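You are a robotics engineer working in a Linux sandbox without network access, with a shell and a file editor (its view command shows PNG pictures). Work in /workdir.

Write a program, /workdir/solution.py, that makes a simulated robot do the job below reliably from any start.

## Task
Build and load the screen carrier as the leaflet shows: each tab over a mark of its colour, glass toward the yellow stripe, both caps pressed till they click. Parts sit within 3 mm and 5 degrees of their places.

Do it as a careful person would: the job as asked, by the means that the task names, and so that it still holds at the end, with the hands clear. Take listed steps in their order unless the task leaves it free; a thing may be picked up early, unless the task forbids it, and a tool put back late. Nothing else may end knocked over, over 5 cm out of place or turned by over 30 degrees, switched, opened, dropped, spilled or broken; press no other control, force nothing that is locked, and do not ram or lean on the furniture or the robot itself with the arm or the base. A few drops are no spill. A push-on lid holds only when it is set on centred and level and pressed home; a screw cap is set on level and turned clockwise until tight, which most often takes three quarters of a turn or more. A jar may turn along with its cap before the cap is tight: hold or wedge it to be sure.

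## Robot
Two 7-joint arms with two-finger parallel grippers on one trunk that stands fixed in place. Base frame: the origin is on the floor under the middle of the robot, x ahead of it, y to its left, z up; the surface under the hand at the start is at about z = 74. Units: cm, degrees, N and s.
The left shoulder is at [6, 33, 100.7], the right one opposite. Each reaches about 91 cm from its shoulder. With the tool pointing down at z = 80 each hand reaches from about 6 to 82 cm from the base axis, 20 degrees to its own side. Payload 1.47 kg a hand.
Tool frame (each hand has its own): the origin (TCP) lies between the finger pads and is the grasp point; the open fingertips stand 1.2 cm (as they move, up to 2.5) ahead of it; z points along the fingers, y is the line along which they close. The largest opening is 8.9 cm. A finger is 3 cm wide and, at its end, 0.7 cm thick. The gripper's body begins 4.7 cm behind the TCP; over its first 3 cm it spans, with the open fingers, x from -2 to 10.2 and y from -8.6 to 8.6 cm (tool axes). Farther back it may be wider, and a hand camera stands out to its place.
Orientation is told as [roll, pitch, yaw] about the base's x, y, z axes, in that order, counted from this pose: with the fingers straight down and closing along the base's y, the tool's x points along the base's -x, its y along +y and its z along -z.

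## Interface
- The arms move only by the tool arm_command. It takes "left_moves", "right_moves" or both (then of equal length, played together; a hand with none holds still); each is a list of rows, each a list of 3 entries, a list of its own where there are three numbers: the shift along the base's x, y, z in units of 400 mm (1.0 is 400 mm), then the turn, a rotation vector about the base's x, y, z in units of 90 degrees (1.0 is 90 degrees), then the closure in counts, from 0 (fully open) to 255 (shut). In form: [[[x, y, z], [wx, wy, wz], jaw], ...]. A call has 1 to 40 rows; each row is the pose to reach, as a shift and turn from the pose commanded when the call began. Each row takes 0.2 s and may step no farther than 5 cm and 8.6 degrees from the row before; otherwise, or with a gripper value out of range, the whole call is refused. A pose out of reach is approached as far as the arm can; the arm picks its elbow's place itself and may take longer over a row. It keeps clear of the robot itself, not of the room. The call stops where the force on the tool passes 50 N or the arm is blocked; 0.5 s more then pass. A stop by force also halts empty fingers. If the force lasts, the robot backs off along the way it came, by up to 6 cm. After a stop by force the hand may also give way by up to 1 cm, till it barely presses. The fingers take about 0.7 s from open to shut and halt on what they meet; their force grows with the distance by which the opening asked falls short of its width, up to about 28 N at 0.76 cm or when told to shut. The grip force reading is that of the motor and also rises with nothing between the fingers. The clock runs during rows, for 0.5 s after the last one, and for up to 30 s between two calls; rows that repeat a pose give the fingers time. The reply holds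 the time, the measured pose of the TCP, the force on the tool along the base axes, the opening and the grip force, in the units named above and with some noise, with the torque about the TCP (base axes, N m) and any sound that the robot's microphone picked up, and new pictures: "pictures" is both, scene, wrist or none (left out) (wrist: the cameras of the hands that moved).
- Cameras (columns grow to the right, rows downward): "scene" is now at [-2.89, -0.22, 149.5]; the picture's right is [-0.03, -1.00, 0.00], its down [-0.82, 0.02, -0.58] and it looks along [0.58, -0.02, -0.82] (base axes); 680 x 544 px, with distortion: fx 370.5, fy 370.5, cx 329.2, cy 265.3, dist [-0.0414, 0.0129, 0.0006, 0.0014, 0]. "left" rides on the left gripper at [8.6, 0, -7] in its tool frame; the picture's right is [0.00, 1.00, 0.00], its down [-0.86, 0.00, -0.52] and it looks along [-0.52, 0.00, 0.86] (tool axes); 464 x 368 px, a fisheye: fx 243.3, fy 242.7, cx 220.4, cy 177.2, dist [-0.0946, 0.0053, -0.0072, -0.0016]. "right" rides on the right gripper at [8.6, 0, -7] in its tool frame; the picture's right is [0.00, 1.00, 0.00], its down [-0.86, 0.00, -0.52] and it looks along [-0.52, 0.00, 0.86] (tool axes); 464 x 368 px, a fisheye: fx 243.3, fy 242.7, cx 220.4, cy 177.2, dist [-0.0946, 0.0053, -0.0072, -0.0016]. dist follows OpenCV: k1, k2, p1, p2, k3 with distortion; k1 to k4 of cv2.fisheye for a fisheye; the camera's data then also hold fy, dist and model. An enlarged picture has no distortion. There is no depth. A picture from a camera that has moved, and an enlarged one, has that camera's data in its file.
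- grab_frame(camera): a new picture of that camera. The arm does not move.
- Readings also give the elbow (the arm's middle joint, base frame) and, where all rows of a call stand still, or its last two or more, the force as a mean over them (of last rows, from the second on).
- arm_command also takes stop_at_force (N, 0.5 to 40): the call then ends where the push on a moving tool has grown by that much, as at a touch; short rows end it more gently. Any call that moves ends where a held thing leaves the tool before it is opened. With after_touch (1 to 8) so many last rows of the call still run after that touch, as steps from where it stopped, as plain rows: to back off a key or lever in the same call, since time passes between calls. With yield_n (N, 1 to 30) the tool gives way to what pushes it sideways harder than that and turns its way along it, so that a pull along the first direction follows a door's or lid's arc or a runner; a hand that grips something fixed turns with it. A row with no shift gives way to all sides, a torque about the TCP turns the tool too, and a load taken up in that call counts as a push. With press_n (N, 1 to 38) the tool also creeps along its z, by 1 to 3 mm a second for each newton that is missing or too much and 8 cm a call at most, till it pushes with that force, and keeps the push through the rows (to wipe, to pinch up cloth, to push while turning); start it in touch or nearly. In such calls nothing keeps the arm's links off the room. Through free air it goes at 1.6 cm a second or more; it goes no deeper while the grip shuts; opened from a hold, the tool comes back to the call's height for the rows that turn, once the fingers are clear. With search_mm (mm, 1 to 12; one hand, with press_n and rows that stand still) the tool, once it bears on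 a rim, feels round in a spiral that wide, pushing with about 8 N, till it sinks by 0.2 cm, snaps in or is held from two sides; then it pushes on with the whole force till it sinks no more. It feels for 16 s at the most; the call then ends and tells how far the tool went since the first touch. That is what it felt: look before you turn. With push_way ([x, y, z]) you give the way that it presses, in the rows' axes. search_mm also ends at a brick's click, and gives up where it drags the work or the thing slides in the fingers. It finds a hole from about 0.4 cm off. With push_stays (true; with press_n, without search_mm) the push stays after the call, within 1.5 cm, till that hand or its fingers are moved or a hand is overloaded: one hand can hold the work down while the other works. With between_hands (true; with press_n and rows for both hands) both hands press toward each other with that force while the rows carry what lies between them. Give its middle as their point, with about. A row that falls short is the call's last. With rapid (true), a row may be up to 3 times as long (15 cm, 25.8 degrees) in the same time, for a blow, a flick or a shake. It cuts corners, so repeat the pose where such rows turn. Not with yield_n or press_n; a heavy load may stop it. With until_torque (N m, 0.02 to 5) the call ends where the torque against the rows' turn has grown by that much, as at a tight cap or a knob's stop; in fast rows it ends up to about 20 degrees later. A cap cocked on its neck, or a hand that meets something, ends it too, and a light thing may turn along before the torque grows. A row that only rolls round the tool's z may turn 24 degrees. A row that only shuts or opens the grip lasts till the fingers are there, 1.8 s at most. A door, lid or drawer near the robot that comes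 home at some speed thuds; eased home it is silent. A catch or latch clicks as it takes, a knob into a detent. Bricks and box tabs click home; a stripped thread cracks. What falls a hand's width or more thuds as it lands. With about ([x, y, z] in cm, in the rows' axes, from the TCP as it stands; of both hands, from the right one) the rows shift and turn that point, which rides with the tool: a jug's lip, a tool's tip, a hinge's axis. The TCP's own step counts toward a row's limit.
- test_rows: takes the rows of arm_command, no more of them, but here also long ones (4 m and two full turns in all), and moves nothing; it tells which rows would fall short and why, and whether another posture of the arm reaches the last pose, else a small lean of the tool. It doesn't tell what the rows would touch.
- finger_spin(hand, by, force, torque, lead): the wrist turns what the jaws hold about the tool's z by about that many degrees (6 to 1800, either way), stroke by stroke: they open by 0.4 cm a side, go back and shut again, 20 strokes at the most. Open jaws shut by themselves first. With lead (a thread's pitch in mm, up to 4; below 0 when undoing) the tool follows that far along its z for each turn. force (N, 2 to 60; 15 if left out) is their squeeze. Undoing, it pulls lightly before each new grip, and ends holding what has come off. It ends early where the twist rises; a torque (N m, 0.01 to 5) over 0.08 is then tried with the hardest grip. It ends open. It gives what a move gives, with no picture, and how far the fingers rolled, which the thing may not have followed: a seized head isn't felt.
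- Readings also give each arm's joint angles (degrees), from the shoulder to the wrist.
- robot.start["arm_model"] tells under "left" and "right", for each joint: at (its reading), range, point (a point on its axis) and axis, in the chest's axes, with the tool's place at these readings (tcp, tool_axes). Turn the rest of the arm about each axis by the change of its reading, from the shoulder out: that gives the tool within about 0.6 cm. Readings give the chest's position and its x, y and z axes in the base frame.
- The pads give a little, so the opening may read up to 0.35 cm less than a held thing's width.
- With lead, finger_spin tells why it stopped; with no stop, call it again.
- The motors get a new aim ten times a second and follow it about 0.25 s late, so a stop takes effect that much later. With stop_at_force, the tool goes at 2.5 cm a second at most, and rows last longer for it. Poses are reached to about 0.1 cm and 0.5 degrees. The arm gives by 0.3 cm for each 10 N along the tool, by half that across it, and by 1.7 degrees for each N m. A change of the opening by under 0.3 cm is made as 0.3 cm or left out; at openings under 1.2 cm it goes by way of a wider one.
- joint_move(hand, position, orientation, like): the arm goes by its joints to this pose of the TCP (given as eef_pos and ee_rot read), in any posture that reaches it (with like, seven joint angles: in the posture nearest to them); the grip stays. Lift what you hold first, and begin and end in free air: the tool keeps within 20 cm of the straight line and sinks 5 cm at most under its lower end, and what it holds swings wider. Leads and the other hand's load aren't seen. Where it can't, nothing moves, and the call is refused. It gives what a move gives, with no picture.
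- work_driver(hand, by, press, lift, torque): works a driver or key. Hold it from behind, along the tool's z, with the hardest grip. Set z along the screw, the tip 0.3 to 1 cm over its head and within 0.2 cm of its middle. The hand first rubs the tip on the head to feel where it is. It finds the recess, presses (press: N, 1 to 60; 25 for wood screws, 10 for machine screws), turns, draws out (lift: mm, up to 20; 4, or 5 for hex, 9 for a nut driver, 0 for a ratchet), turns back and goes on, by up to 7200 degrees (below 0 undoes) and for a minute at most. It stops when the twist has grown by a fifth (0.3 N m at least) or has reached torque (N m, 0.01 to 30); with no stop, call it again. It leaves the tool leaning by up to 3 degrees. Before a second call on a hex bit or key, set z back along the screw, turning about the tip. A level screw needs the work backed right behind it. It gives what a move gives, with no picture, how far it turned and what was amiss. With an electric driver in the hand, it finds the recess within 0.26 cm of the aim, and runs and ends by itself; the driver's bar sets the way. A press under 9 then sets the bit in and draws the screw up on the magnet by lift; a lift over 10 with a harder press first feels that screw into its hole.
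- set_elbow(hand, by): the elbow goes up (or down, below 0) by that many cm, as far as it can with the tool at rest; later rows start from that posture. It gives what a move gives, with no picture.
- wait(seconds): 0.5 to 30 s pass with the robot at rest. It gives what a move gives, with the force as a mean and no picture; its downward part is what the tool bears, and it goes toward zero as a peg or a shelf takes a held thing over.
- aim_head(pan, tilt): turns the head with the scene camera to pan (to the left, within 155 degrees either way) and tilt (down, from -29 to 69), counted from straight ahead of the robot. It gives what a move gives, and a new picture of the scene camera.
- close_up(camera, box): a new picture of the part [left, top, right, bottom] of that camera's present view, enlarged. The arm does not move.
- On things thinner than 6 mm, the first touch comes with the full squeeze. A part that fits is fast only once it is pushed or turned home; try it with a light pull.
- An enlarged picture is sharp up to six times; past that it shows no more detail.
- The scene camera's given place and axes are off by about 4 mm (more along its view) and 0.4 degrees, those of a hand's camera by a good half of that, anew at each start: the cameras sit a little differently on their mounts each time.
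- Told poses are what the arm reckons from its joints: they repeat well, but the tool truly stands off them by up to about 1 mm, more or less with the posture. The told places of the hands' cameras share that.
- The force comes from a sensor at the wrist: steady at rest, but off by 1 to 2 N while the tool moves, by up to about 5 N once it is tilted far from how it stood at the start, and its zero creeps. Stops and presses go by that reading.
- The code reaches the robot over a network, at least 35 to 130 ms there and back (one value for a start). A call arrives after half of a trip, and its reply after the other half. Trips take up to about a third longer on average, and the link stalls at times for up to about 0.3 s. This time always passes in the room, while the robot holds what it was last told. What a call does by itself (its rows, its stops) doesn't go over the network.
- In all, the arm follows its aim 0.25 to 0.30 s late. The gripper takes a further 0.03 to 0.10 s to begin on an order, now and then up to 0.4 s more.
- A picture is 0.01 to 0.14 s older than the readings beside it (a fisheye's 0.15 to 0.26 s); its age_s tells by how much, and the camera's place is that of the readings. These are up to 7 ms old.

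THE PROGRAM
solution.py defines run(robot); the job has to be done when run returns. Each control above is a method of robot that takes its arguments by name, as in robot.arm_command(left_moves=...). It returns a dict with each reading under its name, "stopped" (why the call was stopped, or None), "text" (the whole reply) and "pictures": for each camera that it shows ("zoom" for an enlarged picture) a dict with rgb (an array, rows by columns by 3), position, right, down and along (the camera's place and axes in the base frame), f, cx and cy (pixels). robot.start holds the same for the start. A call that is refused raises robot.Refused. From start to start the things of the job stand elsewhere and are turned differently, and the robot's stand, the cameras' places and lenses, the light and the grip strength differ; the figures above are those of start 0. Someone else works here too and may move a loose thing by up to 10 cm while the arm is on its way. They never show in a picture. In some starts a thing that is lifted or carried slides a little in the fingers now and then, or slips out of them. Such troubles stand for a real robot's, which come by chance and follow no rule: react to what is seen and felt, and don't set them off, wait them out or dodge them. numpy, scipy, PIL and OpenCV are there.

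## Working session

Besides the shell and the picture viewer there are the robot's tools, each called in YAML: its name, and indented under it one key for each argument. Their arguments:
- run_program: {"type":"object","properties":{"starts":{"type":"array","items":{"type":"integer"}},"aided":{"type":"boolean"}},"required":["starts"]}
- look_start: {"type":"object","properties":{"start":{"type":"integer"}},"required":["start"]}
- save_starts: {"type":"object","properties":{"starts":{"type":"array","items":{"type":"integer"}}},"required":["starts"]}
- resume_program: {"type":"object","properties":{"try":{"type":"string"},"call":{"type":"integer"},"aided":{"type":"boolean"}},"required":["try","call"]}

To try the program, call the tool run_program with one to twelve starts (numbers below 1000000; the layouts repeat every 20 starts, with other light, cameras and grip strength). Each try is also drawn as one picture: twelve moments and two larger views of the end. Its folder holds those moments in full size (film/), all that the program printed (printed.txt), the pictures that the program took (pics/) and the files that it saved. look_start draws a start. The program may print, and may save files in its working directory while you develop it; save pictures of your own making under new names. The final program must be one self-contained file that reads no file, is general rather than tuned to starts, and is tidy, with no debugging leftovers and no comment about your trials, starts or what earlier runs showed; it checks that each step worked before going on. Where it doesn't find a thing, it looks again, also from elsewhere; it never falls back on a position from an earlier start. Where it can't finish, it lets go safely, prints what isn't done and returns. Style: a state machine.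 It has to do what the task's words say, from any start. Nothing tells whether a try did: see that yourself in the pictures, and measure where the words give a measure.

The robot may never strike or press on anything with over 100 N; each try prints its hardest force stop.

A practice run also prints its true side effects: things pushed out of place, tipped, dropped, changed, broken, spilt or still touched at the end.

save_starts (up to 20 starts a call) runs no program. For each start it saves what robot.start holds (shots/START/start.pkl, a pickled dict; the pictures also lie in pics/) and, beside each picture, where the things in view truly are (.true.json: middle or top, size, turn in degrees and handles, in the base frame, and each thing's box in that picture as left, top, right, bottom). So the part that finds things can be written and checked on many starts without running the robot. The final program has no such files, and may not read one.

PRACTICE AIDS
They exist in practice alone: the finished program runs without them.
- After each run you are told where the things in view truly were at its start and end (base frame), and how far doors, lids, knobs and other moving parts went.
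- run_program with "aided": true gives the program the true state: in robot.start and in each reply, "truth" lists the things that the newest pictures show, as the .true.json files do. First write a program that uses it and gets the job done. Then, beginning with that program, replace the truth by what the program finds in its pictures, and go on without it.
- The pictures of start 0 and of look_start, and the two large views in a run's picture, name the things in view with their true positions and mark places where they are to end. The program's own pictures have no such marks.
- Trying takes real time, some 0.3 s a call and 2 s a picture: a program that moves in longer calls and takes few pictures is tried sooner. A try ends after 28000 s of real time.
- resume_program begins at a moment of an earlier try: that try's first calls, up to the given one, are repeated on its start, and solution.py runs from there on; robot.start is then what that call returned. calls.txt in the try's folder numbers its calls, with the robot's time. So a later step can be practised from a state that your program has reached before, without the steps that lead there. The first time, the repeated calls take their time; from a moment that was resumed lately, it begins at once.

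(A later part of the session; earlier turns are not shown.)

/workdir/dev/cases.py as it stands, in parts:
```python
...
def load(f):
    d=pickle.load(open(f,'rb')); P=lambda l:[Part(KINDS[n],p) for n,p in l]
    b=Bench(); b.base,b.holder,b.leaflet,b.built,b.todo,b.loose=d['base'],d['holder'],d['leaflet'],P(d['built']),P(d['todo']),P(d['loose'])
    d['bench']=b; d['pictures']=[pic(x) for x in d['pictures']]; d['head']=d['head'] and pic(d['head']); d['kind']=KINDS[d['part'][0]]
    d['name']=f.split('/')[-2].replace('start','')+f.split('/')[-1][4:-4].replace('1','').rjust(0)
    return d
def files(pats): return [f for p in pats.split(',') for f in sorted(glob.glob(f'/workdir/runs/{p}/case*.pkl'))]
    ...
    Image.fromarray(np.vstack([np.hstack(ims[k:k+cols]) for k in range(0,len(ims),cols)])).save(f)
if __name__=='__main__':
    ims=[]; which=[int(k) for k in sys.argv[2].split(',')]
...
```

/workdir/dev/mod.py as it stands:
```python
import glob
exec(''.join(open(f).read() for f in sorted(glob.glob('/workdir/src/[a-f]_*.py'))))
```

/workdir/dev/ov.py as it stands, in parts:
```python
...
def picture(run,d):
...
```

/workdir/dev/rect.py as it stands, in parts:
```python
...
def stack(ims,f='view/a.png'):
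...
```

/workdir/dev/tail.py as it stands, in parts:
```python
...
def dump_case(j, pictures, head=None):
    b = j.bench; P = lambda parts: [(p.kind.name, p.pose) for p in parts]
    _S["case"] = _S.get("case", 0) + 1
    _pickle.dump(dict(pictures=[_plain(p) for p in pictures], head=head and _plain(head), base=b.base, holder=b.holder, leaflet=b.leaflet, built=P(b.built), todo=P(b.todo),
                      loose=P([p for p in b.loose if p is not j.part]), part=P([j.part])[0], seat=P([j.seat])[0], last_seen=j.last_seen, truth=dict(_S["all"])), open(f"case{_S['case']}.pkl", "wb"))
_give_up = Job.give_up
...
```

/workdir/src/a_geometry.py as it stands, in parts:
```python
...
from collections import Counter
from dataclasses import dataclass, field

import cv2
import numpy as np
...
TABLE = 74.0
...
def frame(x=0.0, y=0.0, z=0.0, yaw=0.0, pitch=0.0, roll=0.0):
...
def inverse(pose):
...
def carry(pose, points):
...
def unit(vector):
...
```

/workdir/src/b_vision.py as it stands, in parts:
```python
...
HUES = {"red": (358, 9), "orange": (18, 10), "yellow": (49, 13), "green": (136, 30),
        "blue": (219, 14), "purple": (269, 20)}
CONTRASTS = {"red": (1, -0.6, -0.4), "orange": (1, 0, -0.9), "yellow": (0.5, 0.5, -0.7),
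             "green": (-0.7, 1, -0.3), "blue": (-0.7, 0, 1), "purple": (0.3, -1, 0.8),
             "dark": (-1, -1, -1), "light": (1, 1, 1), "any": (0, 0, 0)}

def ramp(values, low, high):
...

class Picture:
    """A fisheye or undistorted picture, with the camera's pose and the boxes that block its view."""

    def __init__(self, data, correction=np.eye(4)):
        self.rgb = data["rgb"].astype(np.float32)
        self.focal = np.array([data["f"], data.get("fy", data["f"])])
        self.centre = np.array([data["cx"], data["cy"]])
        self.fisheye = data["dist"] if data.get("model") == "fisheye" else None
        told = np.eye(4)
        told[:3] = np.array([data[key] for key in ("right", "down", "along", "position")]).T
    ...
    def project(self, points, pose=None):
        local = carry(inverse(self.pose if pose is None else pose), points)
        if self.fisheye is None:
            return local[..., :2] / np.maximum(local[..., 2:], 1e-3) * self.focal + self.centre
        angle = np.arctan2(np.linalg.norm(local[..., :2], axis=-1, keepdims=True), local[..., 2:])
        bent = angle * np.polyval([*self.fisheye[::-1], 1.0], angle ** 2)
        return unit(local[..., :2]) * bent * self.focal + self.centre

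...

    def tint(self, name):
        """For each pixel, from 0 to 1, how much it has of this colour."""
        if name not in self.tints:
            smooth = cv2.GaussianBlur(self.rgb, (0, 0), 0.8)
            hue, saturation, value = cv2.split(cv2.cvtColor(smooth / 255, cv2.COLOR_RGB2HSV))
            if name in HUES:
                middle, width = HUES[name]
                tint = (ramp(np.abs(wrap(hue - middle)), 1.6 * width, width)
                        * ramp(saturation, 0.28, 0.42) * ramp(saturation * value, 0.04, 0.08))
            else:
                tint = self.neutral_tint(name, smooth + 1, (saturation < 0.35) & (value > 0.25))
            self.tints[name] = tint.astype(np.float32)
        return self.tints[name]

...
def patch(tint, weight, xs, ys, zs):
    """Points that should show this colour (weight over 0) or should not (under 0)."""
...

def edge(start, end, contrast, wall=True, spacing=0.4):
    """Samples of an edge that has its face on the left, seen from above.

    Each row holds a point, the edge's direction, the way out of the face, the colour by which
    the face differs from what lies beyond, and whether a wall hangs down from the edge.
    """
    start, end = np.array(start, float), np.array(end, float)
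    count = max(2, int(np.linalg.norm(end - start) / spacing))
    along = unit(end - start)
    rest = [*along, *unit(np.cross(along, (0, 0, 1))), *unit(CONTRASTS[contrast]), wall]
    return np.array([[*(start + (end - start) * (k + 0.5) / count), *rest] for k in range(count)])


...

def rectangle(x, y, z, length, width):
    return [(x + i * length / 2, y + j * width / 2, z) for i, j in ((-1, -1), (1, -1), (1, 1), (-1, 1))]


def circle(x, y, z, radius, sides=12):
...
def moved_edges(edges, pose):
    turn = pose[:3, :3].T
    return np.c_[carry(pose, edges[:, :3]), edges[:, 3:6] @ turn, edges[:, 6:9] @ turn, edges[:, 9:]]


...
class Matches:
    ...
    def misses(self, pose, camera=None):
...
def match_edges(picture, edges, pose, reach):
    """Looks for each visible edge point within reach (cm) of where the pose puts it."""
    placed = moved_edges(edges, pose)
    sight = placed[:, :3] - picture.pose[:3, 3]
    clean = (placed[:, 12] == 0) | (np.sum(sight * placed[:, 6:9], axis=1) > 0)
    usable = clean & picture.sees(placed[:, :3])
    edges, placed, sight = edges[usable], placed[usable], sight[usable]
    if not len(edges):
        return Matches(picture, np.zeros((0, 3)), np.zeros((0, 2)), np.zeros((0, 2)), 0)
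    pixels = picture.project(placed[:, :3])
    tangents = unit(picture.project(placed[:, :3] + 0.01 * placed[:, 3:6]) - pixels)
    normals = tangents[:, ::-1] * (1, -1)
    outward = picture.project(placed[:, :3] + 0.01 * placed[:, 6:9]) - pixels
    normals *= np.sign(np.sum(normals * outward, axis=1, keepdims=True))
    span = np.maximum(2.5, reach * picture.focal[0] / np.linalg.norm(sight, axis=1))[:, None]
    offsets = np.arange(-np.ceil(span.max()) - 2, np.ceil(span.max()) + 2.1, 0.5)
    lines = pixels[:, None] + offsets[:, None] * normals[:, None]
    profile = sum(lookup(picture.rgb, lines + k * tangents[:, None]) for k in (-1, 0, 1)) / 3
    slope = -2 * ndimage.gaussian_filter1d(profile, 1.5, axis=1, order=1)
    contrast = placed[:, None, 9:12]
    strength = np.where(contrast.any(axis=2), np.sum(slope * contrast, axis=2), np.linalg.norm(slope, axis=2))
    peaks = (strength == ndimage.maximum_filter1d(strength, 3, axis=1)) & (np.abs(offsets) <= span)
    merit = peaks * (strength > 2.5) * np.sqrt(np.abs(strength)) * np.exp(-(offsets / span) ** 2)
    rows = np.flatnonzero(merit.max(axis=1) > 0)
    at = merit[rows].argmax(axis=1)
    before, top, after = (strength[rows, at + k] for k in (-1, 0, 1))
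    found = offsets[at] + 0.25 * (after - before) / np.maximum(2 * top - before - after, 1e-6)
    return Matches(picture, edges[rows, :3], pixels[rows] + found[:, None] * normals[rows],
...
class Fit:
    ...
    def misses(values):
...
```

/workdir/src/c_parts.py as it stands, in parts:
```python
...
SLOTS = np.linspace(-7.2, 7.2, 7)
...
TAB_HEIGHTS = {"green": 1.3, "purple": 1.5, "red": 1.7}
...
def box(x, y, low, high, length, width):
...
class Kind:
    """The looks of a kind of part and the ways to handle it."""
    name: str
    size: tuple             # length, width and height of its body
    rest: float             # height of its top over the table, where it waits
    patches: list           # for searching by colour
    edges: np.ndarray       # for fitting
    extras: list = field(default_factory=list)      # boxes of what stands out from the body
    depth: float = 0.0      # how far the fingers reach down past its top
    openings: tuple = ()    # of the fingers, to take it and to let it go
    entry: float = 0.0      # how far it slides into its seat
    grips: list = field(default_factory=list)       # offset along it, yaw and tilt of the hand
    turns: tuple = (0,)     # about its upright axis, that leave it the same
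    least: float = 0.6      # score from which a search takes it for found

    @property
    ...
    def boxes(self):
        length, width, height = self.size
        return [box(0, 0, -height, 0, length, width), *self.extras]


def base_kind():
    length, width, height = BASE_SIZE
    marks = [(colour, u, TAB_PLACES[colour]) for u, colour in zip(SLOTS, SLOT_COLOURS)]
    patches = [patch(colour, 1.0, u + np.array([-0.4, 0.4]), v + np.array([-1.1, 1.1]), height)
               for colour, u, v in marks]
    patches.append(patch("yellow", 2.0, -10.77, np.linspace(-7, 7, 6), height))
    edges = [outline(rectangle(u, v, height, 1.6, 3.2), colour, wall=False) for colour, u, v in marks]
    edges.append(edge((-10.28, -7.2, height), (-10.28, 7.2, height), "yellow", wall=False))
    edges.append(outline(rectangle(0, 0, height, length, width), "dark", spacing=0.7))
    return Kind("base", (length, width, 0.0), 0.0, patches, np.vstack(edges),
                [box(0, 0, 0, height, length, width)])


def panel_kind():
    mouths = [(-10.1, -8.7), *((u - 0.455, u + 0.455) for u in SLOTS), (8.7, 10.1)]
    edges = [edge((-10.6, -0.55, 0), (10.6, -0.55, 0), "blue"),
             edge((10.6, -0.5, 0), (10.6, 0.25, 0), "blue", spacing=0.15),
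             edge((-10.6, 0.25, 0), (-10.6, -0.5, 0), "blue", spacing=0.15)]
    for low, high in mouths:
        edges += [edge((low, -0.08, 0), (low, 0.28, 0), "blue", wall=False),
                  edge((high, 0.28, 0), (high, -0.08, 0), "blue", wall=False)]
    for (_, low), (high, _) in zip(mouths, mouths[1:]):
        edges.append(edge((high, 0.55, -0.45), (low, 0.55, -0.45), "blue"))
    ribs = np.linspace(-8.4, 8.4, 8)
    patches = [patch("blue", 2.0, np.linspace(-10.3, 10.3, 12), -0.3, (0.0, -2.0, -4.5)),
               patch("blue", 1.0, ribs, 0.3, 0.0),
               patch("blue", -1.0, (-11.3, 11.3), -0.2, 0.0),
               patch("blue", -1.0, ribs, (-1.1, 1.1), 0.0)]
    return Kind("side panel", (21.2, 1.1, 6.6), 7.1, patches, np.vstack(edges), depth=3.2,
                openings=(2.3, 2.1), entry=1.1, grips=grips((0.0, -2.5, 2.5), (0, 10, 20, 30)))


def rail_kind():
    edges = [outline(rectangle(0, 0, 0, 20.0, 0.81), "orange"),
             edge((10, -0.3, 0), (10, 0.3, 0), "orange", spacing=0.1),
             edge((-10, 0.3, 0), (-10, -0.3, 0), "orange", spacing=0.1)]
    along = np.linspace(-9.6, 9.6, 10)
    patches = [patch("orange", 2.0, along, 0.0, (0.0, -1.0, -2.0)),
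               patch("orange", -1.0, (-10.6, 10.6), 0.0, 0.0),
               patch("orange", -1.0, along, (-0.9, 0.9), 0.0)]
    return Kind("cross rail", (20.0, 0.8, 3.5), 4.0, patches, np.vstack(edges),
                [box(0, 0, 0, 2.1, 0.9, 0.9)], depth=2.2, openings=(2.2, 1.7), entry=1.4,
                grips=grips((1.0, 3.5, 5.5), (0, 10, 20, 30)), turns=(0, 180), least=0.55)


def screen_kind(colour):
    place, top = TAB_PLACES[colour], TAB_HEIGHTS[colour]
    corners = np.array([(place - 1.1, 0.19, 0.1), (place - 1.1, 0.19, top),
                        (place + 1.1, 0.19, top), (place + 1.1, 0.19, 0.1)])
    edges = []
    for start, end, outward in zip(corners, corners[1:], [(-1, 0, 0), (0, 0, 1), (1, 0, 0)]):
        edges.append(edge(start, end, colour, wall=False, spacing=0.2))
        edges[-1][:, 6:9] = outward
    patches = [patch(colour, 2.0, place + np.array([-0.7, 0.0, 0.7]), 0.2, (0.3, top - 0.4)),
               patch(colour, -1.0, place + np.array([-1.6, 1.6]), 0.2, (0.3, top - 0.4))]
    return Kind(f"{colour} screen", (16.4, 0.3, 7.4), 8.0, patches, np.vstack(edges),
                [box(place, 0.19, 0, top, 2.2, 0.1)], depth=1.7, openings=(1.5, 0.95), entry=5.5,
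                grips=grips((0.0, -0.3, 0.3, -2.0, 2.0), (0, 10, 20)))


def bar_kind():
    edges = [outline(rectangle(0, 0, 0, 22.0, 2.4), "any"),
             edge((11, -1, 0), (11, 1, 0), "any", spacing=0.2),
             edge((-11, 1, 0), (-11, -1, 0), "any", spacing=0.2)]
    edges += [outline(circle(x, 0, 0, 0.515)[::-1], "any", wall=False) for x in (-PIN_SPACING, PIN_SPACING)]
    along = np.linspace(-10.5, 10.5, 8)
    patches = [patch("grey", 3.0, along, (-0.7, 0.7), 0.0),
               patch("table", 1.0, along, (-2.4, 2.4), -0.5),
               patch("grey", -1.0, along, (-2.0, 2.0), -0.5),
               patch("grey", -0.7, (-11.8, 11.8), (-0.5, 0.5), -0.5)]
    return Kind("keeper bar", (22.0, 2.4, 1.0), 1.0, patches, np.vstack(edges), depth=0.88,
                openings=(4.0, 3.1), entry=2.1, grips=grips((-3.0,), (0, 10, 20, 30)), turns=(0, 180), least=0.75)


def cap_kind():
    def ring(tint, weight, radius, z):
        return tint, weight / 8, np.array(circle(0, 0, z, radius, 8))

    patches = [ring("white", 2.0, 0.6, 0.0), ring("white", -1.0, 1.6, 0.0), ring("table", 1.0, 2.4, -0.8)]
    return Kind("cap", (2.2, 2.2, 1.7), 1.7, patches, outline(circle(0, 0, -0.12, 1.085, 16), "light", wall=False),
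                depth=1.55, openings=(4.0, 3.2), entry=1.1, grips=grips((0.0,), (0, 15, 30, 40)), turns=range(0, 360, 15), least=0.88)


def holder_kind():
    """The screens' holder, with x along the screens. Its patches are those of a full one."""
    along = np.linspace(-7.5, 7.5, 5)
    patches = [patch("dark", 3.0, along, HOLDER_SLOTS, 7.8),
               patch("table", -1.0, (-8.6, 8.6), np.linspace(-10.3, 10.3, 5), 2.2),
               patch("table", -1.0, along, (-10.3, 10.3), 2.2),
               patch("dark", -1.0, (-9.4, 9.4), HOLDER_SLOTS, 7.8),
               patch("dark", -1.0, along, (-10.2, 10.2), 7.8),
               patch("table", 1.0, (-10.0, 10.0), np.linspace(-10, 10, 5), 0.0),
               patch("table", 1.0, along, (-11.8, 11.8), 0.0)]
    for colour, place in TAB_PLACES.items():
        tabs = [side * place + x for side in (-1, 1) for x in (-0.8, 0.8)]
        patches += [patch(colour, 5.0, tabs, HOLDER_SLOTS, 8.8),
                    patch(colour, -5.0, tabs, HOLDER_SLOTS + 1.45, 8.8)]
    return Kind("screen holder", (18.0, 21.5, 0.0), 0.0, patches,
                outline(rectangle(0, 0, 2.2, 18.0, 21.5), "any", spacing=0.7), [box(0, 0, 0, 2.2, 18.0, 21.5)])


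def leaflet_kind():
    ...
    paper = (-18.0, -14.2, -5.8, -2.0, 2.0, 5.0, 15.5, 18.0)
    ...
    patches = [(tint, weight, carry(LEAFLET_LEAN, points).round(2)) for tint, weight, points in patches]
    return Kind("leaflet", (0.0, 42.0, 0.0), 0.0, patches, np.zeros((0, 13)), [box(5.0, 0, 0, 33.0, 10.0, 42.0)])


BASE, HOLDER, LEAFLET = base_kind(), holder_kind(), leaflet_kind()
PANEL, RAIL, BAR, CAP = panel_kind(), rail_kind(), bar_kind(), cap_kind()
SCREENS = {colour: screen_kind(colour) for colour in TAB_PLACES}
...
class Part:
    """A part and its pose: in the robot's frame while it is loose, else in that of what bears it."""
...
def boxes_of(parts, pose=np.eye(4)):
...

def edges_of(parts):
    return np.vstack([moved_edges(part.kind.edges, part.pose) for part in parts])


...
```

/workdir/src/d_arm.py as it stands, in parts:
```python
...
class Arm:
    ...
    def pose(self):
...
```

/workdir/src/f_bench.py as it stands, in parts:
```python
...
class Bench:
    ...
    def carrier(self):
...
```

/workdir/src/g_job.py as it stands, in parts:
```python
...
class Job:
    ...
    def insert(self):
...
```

```bash
cd /workdir && python - <<'E'
import json,glob
f=glob.glob(f'shots/3/**/*scene*.true.json',recursive=True)
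T=json.load(open(f[0])); T=[v for v in T.values() if isinstance(v,list)][0]
print([(t['name'],t['size']) for t in T if 'ribbed' not in t['name'] and 'notched' not in t['name']])
import re
p='src/b_vision.py'; s=open(p).read()

s=s.replace('''"dark": (-1, -1, -1), "light": (1, 1, 1), "any": (0, 0, 0)}''','''"dark": (-1, -1, -1), "white": (1, 1, 1), "plain": (1, 1, 1), "grey": (0, 0, 0), "any": (0, 0, 0)}''')

s=s.replace('''class Picture:
''','''def pierce(eye, rays, pose, low, high):
    """How far from the eye each ray enters the box; infinite if it misses."""
    start, rays = carry(inverse(pose), eye), rays @ pose[:3, :3] + 1e-9
    near, far = (low - start) / rays, (high - start) / rays
    enter, leave = np.minimum(near, far).max(-1), np.maximum(near, far).min(-1)
    return np.where((enter < leave) & (leave > 0), enter, np.inf)


class Picture:
''')
old=s[s.index('        bent = angle * np.polyval'):s.index('    def tint(self, name):')]
s=s.replace(old,'''        return unit(local[..., :2]) * self.bent(angle) * self.focal + self.centre

    def bent(self, angle):
        return angle * np.polyval([*self.fisheye[::-1], 1.0], angle ** 2)

    def rays(self, pixels):
        flat = (pixels - self.centre) / self.focal
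        radius, angles = np.linalg.norm(flat, axis=-1, keepdims=True), np.linspace(0.0, 1.1, 200)
        angle = np.arctan(radius) if self.fisheye is None else np.interp(radius, self.bent(angles), angles)
        return np.concatenate([unit(flat) * np.sin(angle), np.cos(angle)], axis=-1) @ self.pose[:3, :3].T

    def sees(self, points):
        eye, pixels = self.pose[:3, 3], self.project(points)
        rays, depth = unit(points - eye), np.linalg.norm(points - eye, axis=-1)
        seen = np.all((pixels > 3) & (pixels < np.array(self.rgb.shape[1::-1]) - 4), axis=-1)
        if self.fisheye is not None:
            seen &= rays @ self.pose[:3, 2] > np.cos(np.radians(54.0))
        for blocker in self.blockers:
            seen &= pierce(eye, rays, *blocker) > depth - 0.3
        return seen

''')
s=s.replace('''            else:
                tint = self.neutral_tint''','''            elif name == "plain":
                tint = ramp(sum(map(self.tint, ("table", *HUES))), 1.0, 0.0)
            else:
                tint = self.neutral_tint''')

old=s[s.index('def edge('):s.index('def rectangle(')]
s=s.replace(old,'''def edge(start, end, contrast, wall=True, spacing=0.4, normal=(0, 0, 1)):
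    """Samples of an edge that has its face on the left, seen against the face's normal.

    Each row holds a point, the edge's direction, the way out of the face, the normal, the colour by
    which the face differs from what lies beyond, and whether a wall falls away from the edge.
    """
    start, end = np.array(start, float), np.array(end, float)
    count = max(2, int(np.linalg.norm(end - start) / spacing))
    along = unit(end - start)
    rest = [*along, *unit(np.cross(along, normal)), *normal, *unit(CONTRASTS[contrast]), wall]
    return np.array([[*(start + (end - start) * (k + 0.5) / count), *rest] for k in range(count)])


def outline(corners, contrast, **options):
    return np.vstack([edge(start, end, contrast, **options)
                      for start, end in zip(corners, [*corners[1:], corners[0]])])


''')
s=s.replace('''    turn = pose[:3, :3].T
    return np.c_[carry(pose, edges[:, :3]), edges[:, 3:6] @ turn, edges[:, 6:9] @ turn, edges[:, 9:]]''',
'''    vectors = edges[:, 3:12].reshape(-1, 3, 3) @ pose[:3, :3].T
    return np.c_[carry(pose, edges[:, :3]), vectors.reshape(-1, 9), edges[:, 12:]]''')
s=s.replace('''    clean = (placed[:, 12] == 0) | (np.sum(sight * placed[:, 6:9], axis=1) > 0)
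    usable = clean & picture.sees(placed[:, :3])''','''    clean = (placed[:, 15] == 0) | (np.sum(sight * placed[:, 6:9], axis=1) > 0)
    usable = clean & (np.sum(sight * placed[:, 9:12], axis=1) < 0) & picture.sees(placed[:, :3])''')
s=s.replace("contrast = placed[:, None, 9:12]","contrast = placed[:, None, 12:15]")
open(p,'w').write(s)

p='src/c_parts.py'; s=open(p).read()
old=s[s.index('    edges = []\n    for start, end, outward'):s.index('    patches = [patch(colour, 2.0, place')]
s=s.replace(old,'''    edges = [edge(*ends[::side], colour, wall=False, spacing=0.2, normal=(0, -side, 0))
             for ends in zip(corners[1:], corners) for side in (-1, 1)]
''')
s=s.replace('"light", wall=False','"white", wall=False').replace('np.zeros((0, 13))','np.zeros((0, 16))')
open(p,'w').write(s)
E
python - <<'E'
import sys; sys.path.insert(0,'/workdir/dev')
from mod import *
print(SCREENS['green'].edges[::5,:12].round(1))
E
```

```text
[('carrier base', [21.0, 22.8, 1.6]), ('keeper bar', [2.4, 22.0, 1.0]), ('green-tabbed screen', [16.4, 0.3, 8.7]), ('green-tabbed screen', [16.4, 0.3, 8.7]), ('green-tabbed screen', [16.4, 0.3, 8.7]), ('purple-tabbed screen', [16.4, 0.3, 8.9]), ('purple-tabbed screen', [16.4, 0.3, 8.9]), ('red-tabbed screen', [16.4, 0.3, 9.1]), ('red-tabbed screen', [16.4, 0.3, 9.1]), ('locking cap', [2.2, 2.2, 1.7]), ('locking cap', [2.2, 2.2, 1.7]), ('slotted panel holder', [15.0, 22.6, 1.5])]
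[[ 4.5  0.2  0.2  0.   0.   1.  -1.   0.   0.   0.   1.   0. ]
 [ 4.5  0.2  1.2  0.   0.  -1.  -1.  -0.  -0.   0.  -1.   0. ]
 [ 4.6  0.2  1.3  1.   0.   0.   0.   0.   1.   0.   1.   0. ]
 [ 5.7  0.2  1.3  1.   0.   0.   0.   0.   1.   0.   1.   0. ]
 [ 6.6  0.2  1.3 -1.   0.   0.   0.   0.   1.   0.  -1.   0. ]
 [ 5.5  0.2  1.3 -1.   0.   0.   0.   0.   1.   0.  -1.   0. ]
 [ 6.7  0.2  1.2  0.   0.  -1.   1.  -0.   0.   0.   1.   0. ]
 [ 6.7  0.2  0.2  0.   0.   1.   1.   0.  -0.   0.  -1.   0. ]]
```

```bash
cd /workdir && cat > src/b_volume.py <<'E'
# ---------------------------------------------------------------- bodies that may lie any way round

TINTS = [*HUES, "dark", "plain", "grey", "white"]
LOOKALIKES = {"dark": ["plain", "blue"], "plain": ["dark", "grey", "white"],
              "grey": ["plain", "white", "dark"], "white": ["plain", "grey"]}


def block(tint, xs, ys, zs):
    """A coloured box, from its extents along the three axes."""
    return tint, *np.array([xs, ys, zs], float).T


def buried(points, blocks):
    return np.any([np.all((points > low) & (points < high), axis=-1) for _, low, high in blocks], axis=0)


def faces(blocks):
    """The colour, centre, normal and two half sides of each face that is more than a line."""
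    for (tint, low, high), axis, side in itertools.product(blocks, range(3), (-1, 1)):
        out, first, second = np.roll(np.diag(high - low) / 2, -axis, axis=0)
        if min(first.sum(), second.sum()) > 0.06:
            yield tint, (low + high) / 2 + side * out, side * unit(out), first, side * second


def skin_of(blocks, spacing=0.35):
    """Samples of a body's surface. Each row holds a point, its normal, its area and its colour."""
    rows = []
    for tint, centre, normal, *sides in faces(blocks):
        counts = np.ceil(2 * np.linalg.norm(sides, axis=1) / spacing)
        shares = list(itertools.product(*((2 * np.arange(count) + 1) / count - 1 for count in counts)))
        points, area = centre + np.array(shares) @ sides, 4 * np.linalg.norm(np.cross(*sides)) / len(shares)
        rows += [[*point, *normal, area, TINTS.index(tint)] for point in points[~buried(points + 0.005 * normal, blocks)]]
    return np.array(rows)


def contour_of(blocks):
    """The edges of a body's faces, for fitting from any side."""
    rows = []
    for tint, centre, normal, *sides in faces(blocks):
        edges = outline(centre + np.array([(-1, -1), (1, -1), (1, 1), (-1, 1)]) @ sides, tint, normal=normal)
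        points, out = edges[:, :3], 0.005 * edges[:, 6:9]
        alike = [each for each in blocks if each[0] == tint]
        beneath, beyond = points + out - 0.05 * normal, points + out - 0.005 * normal
        edges[:, 15] = ~buried(beneath, blocks)
        rows.append(edges[~buried(points - out + 0.005 * normal, blocks) & ~buried(beyond, alike)])
    return np.vstack(rows)


def gap(poses, low, high, obstacles):
    """How far a box at each of these poses stands from the nearest obstacle; under 0 if it is in one."""
    nearest = np.full(poses.shape[:-2], np.inf)
    for pose, other_low, other_high in obstacles:
        local = inverse(pose) @ poses
        own = np.swapaxes(local[..., :3, :3], -1, -2)
        offset = (low + high) / 2 @ own + local[..., :3, 3] - (other_low + other_high) / 2
        crossed = [unit(np.cross(own, axis) + 1e-6) for axis in np.eye(3)]
        axes = np.concatenate([own, np.broadcast_to(np.eye(3), own.shape), *crossed], axis=-2)
        extent = np.abs(axes @ local[..., :3, :3]) @ (high - low) / 2 + np.abs(axes) @ (other_high - other_low) / 2
        nearest = np.minimum(nearest, np.max(np.abs(axes @ offset[..., None])[..., 0] - extent, axis=-1))
    return nearest


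class Clues:
    """What a picture shows beyond the known blocks: for each colour, from -1 (not here) to 1 (here, and new)."""

    def __init__(self, picture, known):
        self.picture, self.eye = picture, picture.pose[:3, 3]
        size = picture.rgb.shape[1::-1]
        step = picture.focal[0] / 100
        rays = picture.rays(np.stack(np.meshgrid(*(np.arange(step / 2, side, step) for side in size)), -1))
        depths = np.array([pierce(self.eye, rays, pose, low, high) for pose, _, low, high in known])
        shown = np.array([tint for _, tint, _, _ in known])[depths.argmin(axis=0)]
        seen = picture.sees(self.eye + 20.0 * rays)

        def full(layer):
            return cv2.resize(np.float32(layer), size, interpolation=cv2.INTER_NEAREST)

        self.depth = full(ndimage.minimum_filter(depths.min(axis=0), 2) * ndimage.minimum_filter(seen, 3))
        self.gains = np.array([
            picture.tint(tint) * (2 - full(ndimage.maximum_filter(np.isin(shown, [tint, "any", *LOOKALIKES.get(tint, [])]), 5))) - 1
            for tint in TINTS])

    def gain(self, points, tints):
        column, row = np.moveaxis(np.clip(self.picture.project(points) + 0.5, 0, np.array(self.depth.shape[::-1]) - 1), -1, 0).astype(int)
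        return self.gains[tints, row, column] * (np.linalg.norm(points - self.eye, axis=-1) < self.depth[row, column] + 0.8)

    def agreement(self, poses, skin):
        """For each pose, the area of the skin that the picture bears out, less that which it denies."""
        turns = np.swapaxes(poses[:, :3, :3], 1, 2)
        points = skin[:, :3] @ turns + poses[:, None, :3, 3]
        facing = np.maximum(0.0, np.sum(unit(self.eye - points) * (skin[:, 3:6] @ turns), axis=-1))
        return (self.gain(points, skin[:, 7].astype(int)) * facing) @ skin[:, 6]


E
python - <<'E'
p='/workdir/src/c_parts.py'; s=open(p).read()
s=s.replace('''    edges: np.ndarray       # for fitting
''','''    edges: np.ndarray       # for fitting, seen from above
    blocks: list            # its shape in colours, for finding it however it lies
''')
s=s.replace('''        return [box(0, 0, -height, 0, length, width), *self.extras]
''','''        return [box(0, 0, -height, 0, length, width), *self.extras]

    @cached_property
    def skin(self):
        return skin_of(self.blocks)

    @cached_property
    def contour(self):
        return contour_of(self.blocks)
''')
s=s.replace('''    return Kind("base", (length, width, 0.0), 0.0, patches, np.vstack(edges),
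''','''    blocks = [("dark", *box(0, 0, 0, height, length, width)), ("yellow", *box(-10.77, 0, 1, height + 0.01, 1.0, 14.4)),
              *((colour, *box(u, v, 1, height + 0.01, 1.6, 3.2)) for colour, u, v in marks)]
    return Kind("base", (length, width, 0.0), 0.0, patches, np.vstack(edges), blocks,
''')
s=s.replace('''    return Kind("side panel", (21.2, 1.1, 6.6), 7.1, patches, np.vstack(edges), depth=3.2,''',
'''    cuts = np.sort([-10.6, -9.85, -8.95, *(SLOTS - 0.2), *(SLOTS + 0.2), 8.95, 9.85, 10.6])
    blocks = [block("blue", (-10.6, 10.6), (-0.55, -0.05), (-6.6, 0)),
              *(block("blue", rib, (-0.05, 0.55), (-5.5, -0.2)) for rib in cuts.reshape(-1, 2))]
    return Kind("side panel", (21.2, 1.1, 6.6), 7.1, patches, np.vstack(edges), blocks, depth=3.2,''')
s=s.replace('''    return Kind("cross rail", (20.0, 0.8, 3.5), 4.0, patches, np.vstack(edges),
''','''    blocks = [block("orange", (-10, 10), (-0.4, 0.4), (-2.05, 0)), block("any", (-0.3, 0.3), (-0.3, 0.3), (0, 2.1)),
              *(block("orange", foot, (-0.4, 0.4), (-3.5, -2.05)) for foot in ((-10, -8.92), (-8.28, 8.28), (8.92, 10)))]
    return Kind("cross rail", (20.0, 0.8, 3.5), 4.0, patches, np.vstack(edges), blocks,
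'''.replace('block("any", (-0.3','block("plain", (-0.3'))
s=s.replace('''    return Kind(f"{colour} screen", (16.4, 0.3, 7.4), 8.0, patches, np.vstack(edges),
''','''    blocks = [block("dark", (-8.2, 8.2), (-0.15, 0.15), (-7.4, 0)),
              block("plain", (-8.05, 8.05), (-0.16, -0.15), (-7.25, -0.15)),
              block("orange", (-7.4, 3.6), (-0.17, -0.16), (-2.8, -1.5)),
              block(colour, (place - 1.1, place + 1.1), (0.15, 0.19), (-1.0, top))]
    return Kind(f"{colour} screen", (16.4, 0.3, 7.4), 8.0, patches, np.vstack(edges), blocks,
''')
s=s.replace('''    return Kind("keeper bar", (22.0, 2.4, 1.0), 1.0, patches, np.vstack(edges), depth=0.88,''',
'''    blocks = [block("grey", (-11, 11), (-1.2, 1.2), (-1, 0))]
    return Kind("keeper bar", (22.0, 2.4, 1.0), 1.0, patches, np.vstack(edges), blocks, depth=0.88,''')
s=s.replace('''"white", wall=False),
                depth=1.55''','''"white", wall=False),
                [block("white", (-0.98, 0.98), (-0.98, 0.98), (-1.7, 0))], depth=1.55''')
s=s.replace('''spacing=0.7), [box(0, 0, 0, 2.2, 18.0, 21.5)])''','''spacing=0.7),
                [("white", *box(0, 0, 0, 2.2, 18.0, 21.5))], [box(0, 0, 0, 2.2, 18.0, 21.5)])''')
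s=s.replace('''np.zeros((0, 16)), [box(5.0, 0, 0, 33.0, 10.0, 42.0)])''','''np.zeros((0, 16)),
                [("any", *box(6.5, 0, 0, 33.0, 10.0, 42.0))], [box(5.0, 0, 0, 33.0, 10.0, 42.0)])


def slab_kind(name, tint, *extents):
    """A thing that is only known as an obstacle."""
    slab = block(tint, *extents)
    return Kind(name, (0.0, 0.0, 0.0), 0.0, [], np.zeros((0, 16)), [slab], [slab[1:]])''')
s=s.replace('''PANEL, RAIL, BAR, CAP = ''','''RACK = slab_kind("rack", "grey", (-11.3, 11.3), (-7.5, 7.5), (0.0, 1.5))
TABLE_TOP = slab_kind("table", "table", (-200, 200), (-200, 200), (TABLE - 10, TABLE))
PANEL, RAIL, BAR, CAP = ''')
s=s.replace('''def edges_of(parts):''','''def blocks_of(parts):
    return [(part.pose, *each) for part in parts for each in part.kind.blocks]


def edges_of(parts):''')
open(p,'w').write(s)
p='/workdir/src/a_geometry.py'; s=open(p).read()
s=s.replace("from dataclasses import dataclass, field\n","from dataclasses import dataclass, field\nfrom functools import cached_property\n")
open(p,'w').write(s)
E
cat > src/f_fallen.py <<'E'
# ---------------------------------------------------------------- finding a part that has fallen

def stacked(turns, places):
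    poses = np.tile(np.eye(4), (len(turns), 1, 1))
    poses[:, :3, :3], poses[:, :3, 3] = turns, places
    return poses


def telling(skin):
    """The skin with its areas weighted: a small patch of a strong colour tells more than a dull face."""
    skin = skin.copy()
    for tint in np.unique(skin[:, 7]):
        own = skin[:, 7] == tint
        skin[own, 6] *= (1.0 if tint < len(HUES) else 0.35) / np.sqrt(skin[own, 6].sum())
    return skin


def thinned(skin, count, random):
    picks = random.choice(len(skin), count, p=skin[:, 6] / skin[:, 6].sum())
    return np.c_[skin[picks, :6], np.full(count, skin[:, 6].sum() / count), skin[picks, 7]]


def hot_spots(clues, tint, near, reach):
    """The points in space that several pictures show in this colour though nothing known is there."""
    axes = [np.arange(near[k] - reach, near[k] + reach, 0.6) for k in (0, 1)] + [np.arange(0.2, 15, 0.6) + TABLE]
    grid = np.stack(np.meshgrid(*axes), -1).reshape(-1, 3)
    votes = sum(each.gain(grid, tint) for each in clues)
    return grid[votes > max(0.7, 0.6 * votes.max())]


def locate(clues, kind, expected, obstacles):
    """Poses that explain the new colours in the pictures, by trial and improvement; the best first."""
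    random, skin = np.random.default_rng(0), telling(kind.skin)
    strong = [int(tint) for tint in np.unique(skin[:, 7]) if tint < len(HUES)] or [int(skin[0, 7])]
    marks = skin[np.isin(skin[:, 7], strong)]

    def merit(poses, count):
        sample = thinned(skin, count, random)
        return sum(each.agreement(poses, sample) for each in clues)

    def plausible(poses, count):
        overlap = np.maximum(0.0, -gap(poses, *kind.boxes[0], obstacles) - 0.25)
        return merit(poses, count) - 4.0 * overlap

    poses = [np.array(expected)]
    for tint in strong:
        spots = hot_spots(clues, tint, expected[0][:3, 3], 24.0)
        if len(spots):
            tumbles = Rotation.from_euler("xyz", random.normal(0, (100, 30, 35), (8000, 3)), degrees=True)
            turns = expected[0][:3, :3] @ tumbles.as_matrix()
            points = random.choice(skin[skin[:, 7] == tint, :3], len(turns))
            poses.append(stacked(turns, random.choice(spots, len(turns)) - (turns @ points[..., None])[..., 0]))
    poses = np.concatenate(poses)
    poses = np.concatenate([expected, poses[np.argsort(-merit(poses, 60))[:60]]])
    for scale, keep in zip(np.geomspace(1.0, 0.08, 24), np.geomspace(60, 8, 24).astype(int)):
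        count = 1500 // len(poses)
        sizes = scale * random.uniform(0.0, 1.0, (len(poses) * count, 1)) * (np.arange(len(poses) * count) % count > 0)[:, None]
        turns = Rotation.from_rotvec(random.normal(0, (30, 12, 12), (len(sizes), 3)) * sizes, degrees=True).as_matrix()
        pivots = random.choice(marks[:, :3], len(sizes))
        moves = stacked(turns, pivots - (turns @ pivots[..., None])[..., 0] + random.normal(0, 1.0, pivots.shape) * sizes)
        trials = np.repeat(poses, count, axis=0) @ moves
        scores = plausible(trials, int(120 / scale ** 0.5)).reshape(-1, count)
        best = np.argsort(-scores.max(axis=1))[:keep]
        poses = trials.reshape(-1, count, 4, 4)[best, scores.argmax(axis=1)[best]]
    return poses, scores.max(axis=1)[best]


E
cat > dev/t_fall.py <<'E'
import sys,time; sys.path.insert(0,'/workdir/dev')
from cases import *
NAMES={"side panel":("ribbed",3.3),"cross rail":("notched",0.7),"keeper bar":("keeper",0.5),"cap":("cap",0.85)}
for c,h in TAB_HEIGHTS.items(): NAMES[f"{c} screen"]=(c,(7.4-h)/2)
def things(d):
    b=d['bench']
    T=[Part(TABLE_TOP,np.eye(4)),*(Part(p.kind,b.base@p.pose) for p in b.carrier()),*b.loose]
    T+=[Part(k,p) for k,p in ((HOLDER,b.holder),(LEAFLET,b.leaflet)) if p is not None]
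    for tr in d['truth'].values():
        r=[t for t in tr if 'panel holder' in t['name']]
        if r: T.append(Part(RACK,frame(*r[0]['centre'][:2],TABLE,r[0]['yaw']+90))); break
    return T
def truth(d,pose):
    name,dz=NAMES[d['kind'].name]; c=carry(pose,(0,0,-dz))
    T=[t for k in sorted(d['truth'])[-8:] for t in d['truth'][k] if name in t['name']]
    t=min(T,key=lambda t:np.linalg.norm(t['centre']-c))
    return np.linalg.norm(t['centre']-c), t['tilt']-np.degrees(np.arccos(np.clip(pose[2,2],-1,1))), t['tilt']
def draw(d,pose,k,half=110):
    p=d['pictures'][k]; im=p.rgb.astype(np.uint8).copy(); im=cv2.resize(im,None,fx=2,fy=2,interpolation=cv2.INTER_CUBIC)
    e=moved_edges(d['kind'].contour,pose); s=e[:,:3]-p.pose[:3,3]
    ok=((e[:,15]==0)|((s*e[:,6:9]).sum(1)>0))&((s*e[:,9:12]).sum(1)<0)
    for x,y in p.project(e[ok,:3])*2+.5: cv2.circle(im,(int(x),int(y)),1,(0,255,255),-1)
    c=(p.project(carry(pose,(0,0,-d['kind'].size[2]/2)))*2).astype(int); im=np.pad(im,((2*half,)*2,(2*half,)*2,(0,0)))
    c=np.clip(c,0,(927,735)); im=im[c[1]:c[1]+4*half,c[0]:c[0]+4*half].copy(); cv2.putText(im,d['name'],(4,16),0,.6,(255,0,255),2); return im
if __name__=='__main__':
    ims=[]
    for f in files(sys.argv[1]):
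        d=load(f); T=things(d); t0=time.time()
        clues=[Clues(p,blocks_of(T)) for p in d['pictures']]; t1=time.time()
        near=[o for o in boxes_of(T) if (o[2]-o[1]).min()>0.2]
        poses,sc=locate(clues,d['kind'],[d['last_seen'],d['part'][1],d['bench'].base@d['seat'][1]],near)
        print(d['name'],d['kind'].name,f'{t1-t0:.1f}s {time.time()-t1:.1f}s',' | '.join(f'{s:.1f} e{truth(d,p)[0]:.1f} {truth(d,p)[1]:.0f}' for p,s in list(zip(poses,sc))[:4]),'tilt',truth(d,poses[0])[2],flush=True)
        ims.append(draw(d,poses[0],2))
    grid(ims,4)
E
python dev/t_fall.py '021_start*'
```

```text
021_0 green screen 1.6s 9.0s 13.4 e0.1 -0 | 13.3 e0.1 -0 | 13.3 e0.1 2 | 13.3 e0.1 1 tilt 89
021_1 red screen 1.6s 9.0s 6.2 e0.3 -2 | 6.1 e0.3 -3 | 6.1 e0.3 -2 | 6.1 e0.2 -2 tilt 0
021_13 purple screen 1.6s 9.1s 8.1 e0.1 0 | 8.0 e0.2 0 | 8.0 e0.1 1 | 7.9 e0.1 1 tilt 73
021_15 purple screen 1.5s 9.2s 3.1 e0.1 -0 | 3.1 e0.1 -1 | 3.1 e0.1 -1 | 3.1 e0.1 -0 tilt 24
021_17 green screen 1.5s 8.7s 7.6 e0.2 -5 | 7.6 e0.2 -4 | 7.6 e0.2 -3 | 7.6 e0.2 -3 tilt 37
021_18 green screen 1.4s 9.0s 6.6 e0.1 -2 | 6.6 e0.2 -2 | 6.6 e0.2 -1 | 6.5 e0.2 -1 tilt 0
021_2 purple screen 1.4s 8.5s 1.4 e1.3 -22 | 1.4 e1.2 -23 | 1.4 e1.2 -23 | 1.4 e1.3 -24 tilt 5
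021_5 red screen 1.5s 8.6s 1.3 e28.5 -48 | 1.0 e26.3 -63 | 1.0 e25.9 -61 | 1.0 e26.8 -71 tilt 30
021_6 red screen 1.5s 8.6s 7.5 e0.3 -0 | 7.5 e0.3 0 | 7.5 e0.3 0 | 7.5 e0.3 -0 tilt 43
021_9 green screen 1.5s 9.3s 1.4 e0.3 1 | 1.4 e0.5 -1 | 1.4 e0.4 -1 | 1.3 e0.5 1 tilt 66<string>:488: RuntimeWarning: invalid value encountered in multiply
```

View /workdir/view/a.png

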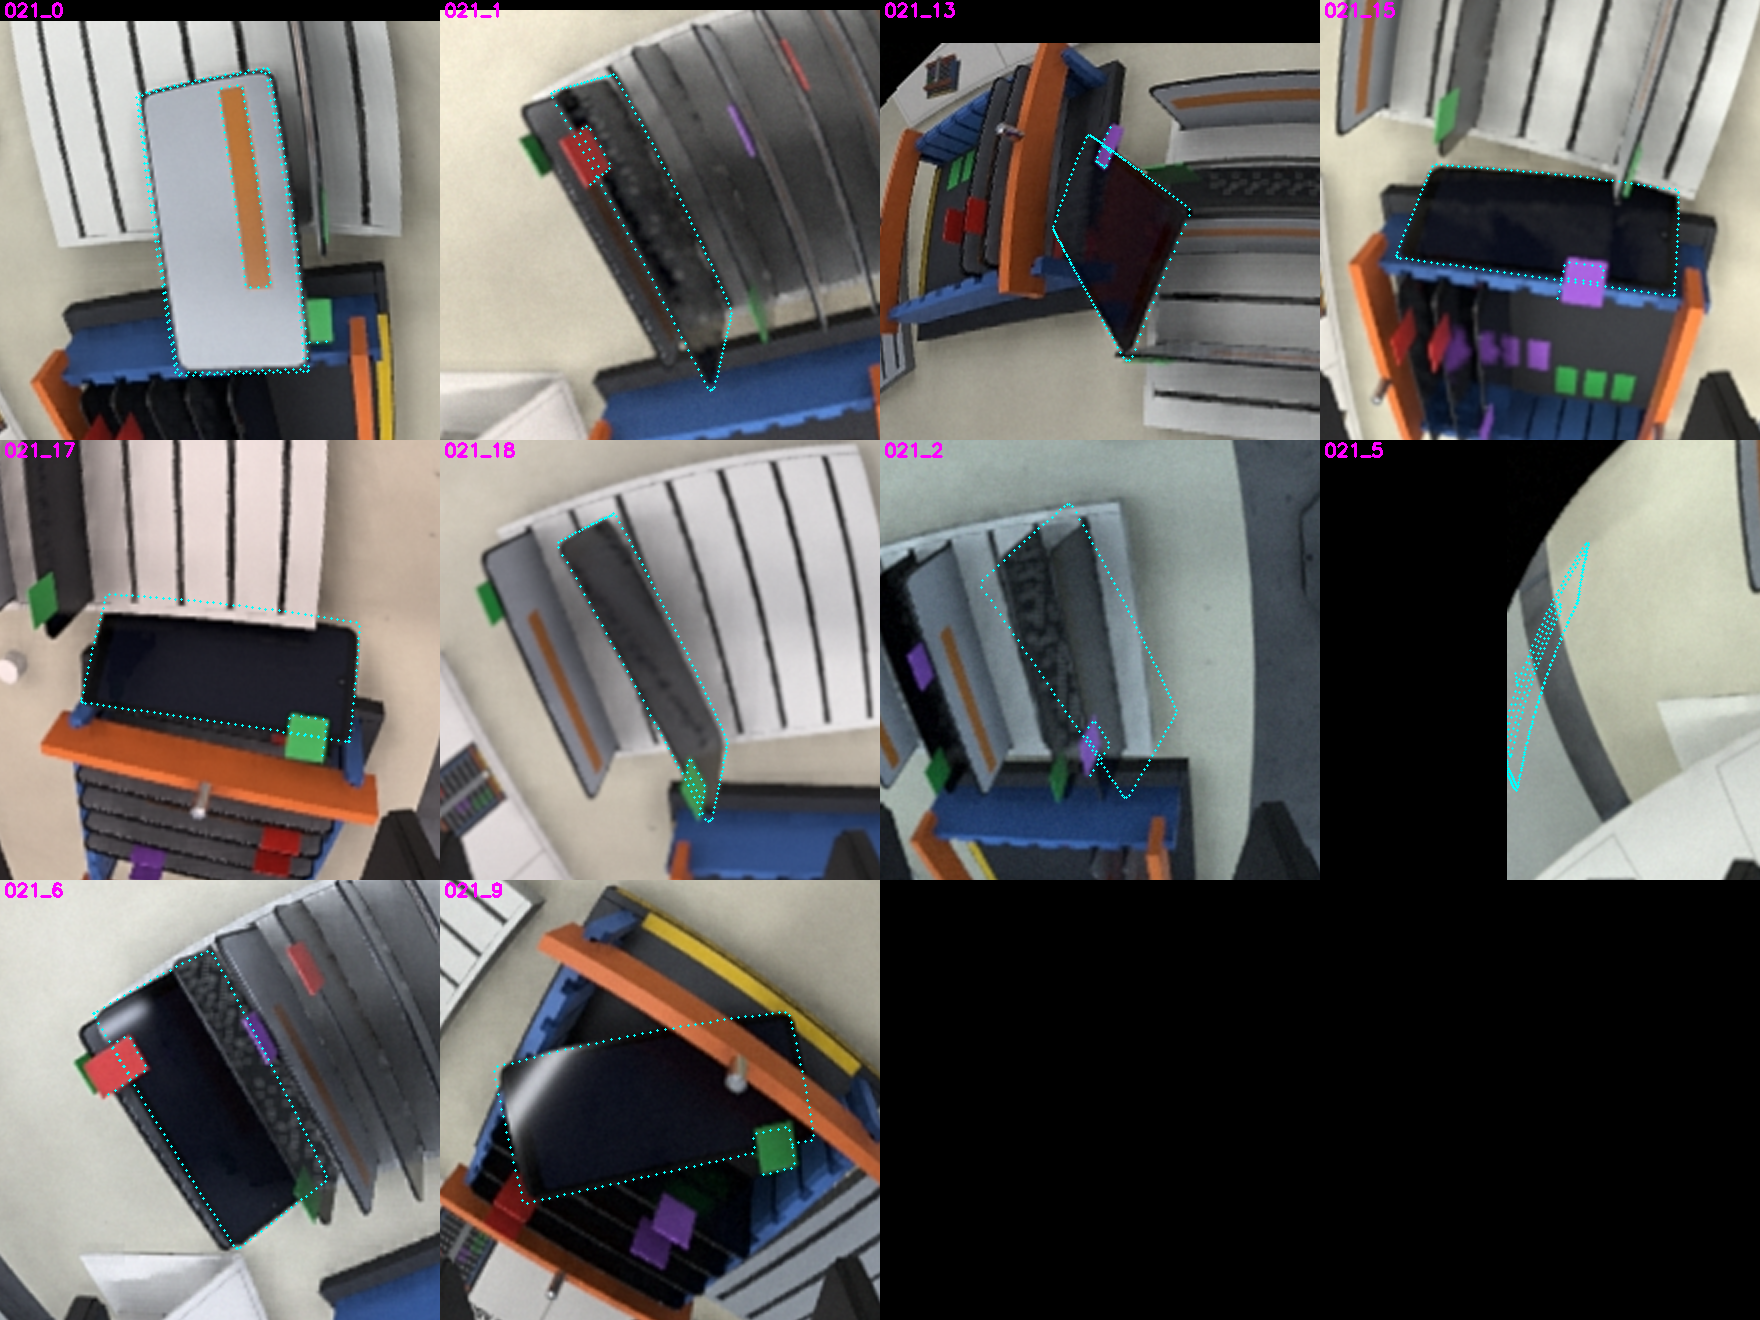

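```bash
cd /workdir && cat > dev/t_gain.py <<'E'
import sys; sys.path.insert(0,'/workdir/dev')
from t_fall import *
d=load(files(sys.argv[1])[0]); T=things(d); ims=[]
clues=[Clues(p,blocks_of(T)) for p in d['pictures']]
for c in clues: ims.append(c.picture.rgb.astype(np.uint8)[:300])
for ts in sys.argv[2:]:
  for c in clues:
    g=c.gains[TINTS.index(ts)]*(c.depth>0)
    ims.append(np.dstack([np.clip(-g,0,1)*120,np.clip(g,0,1)*255,0*g]).astype(np.uint8)[:300])
grid(ims,4)
E
python dev/t_gain.py 021_start5 red dark plain 2>/dev/null
```

```text
(no output)
```

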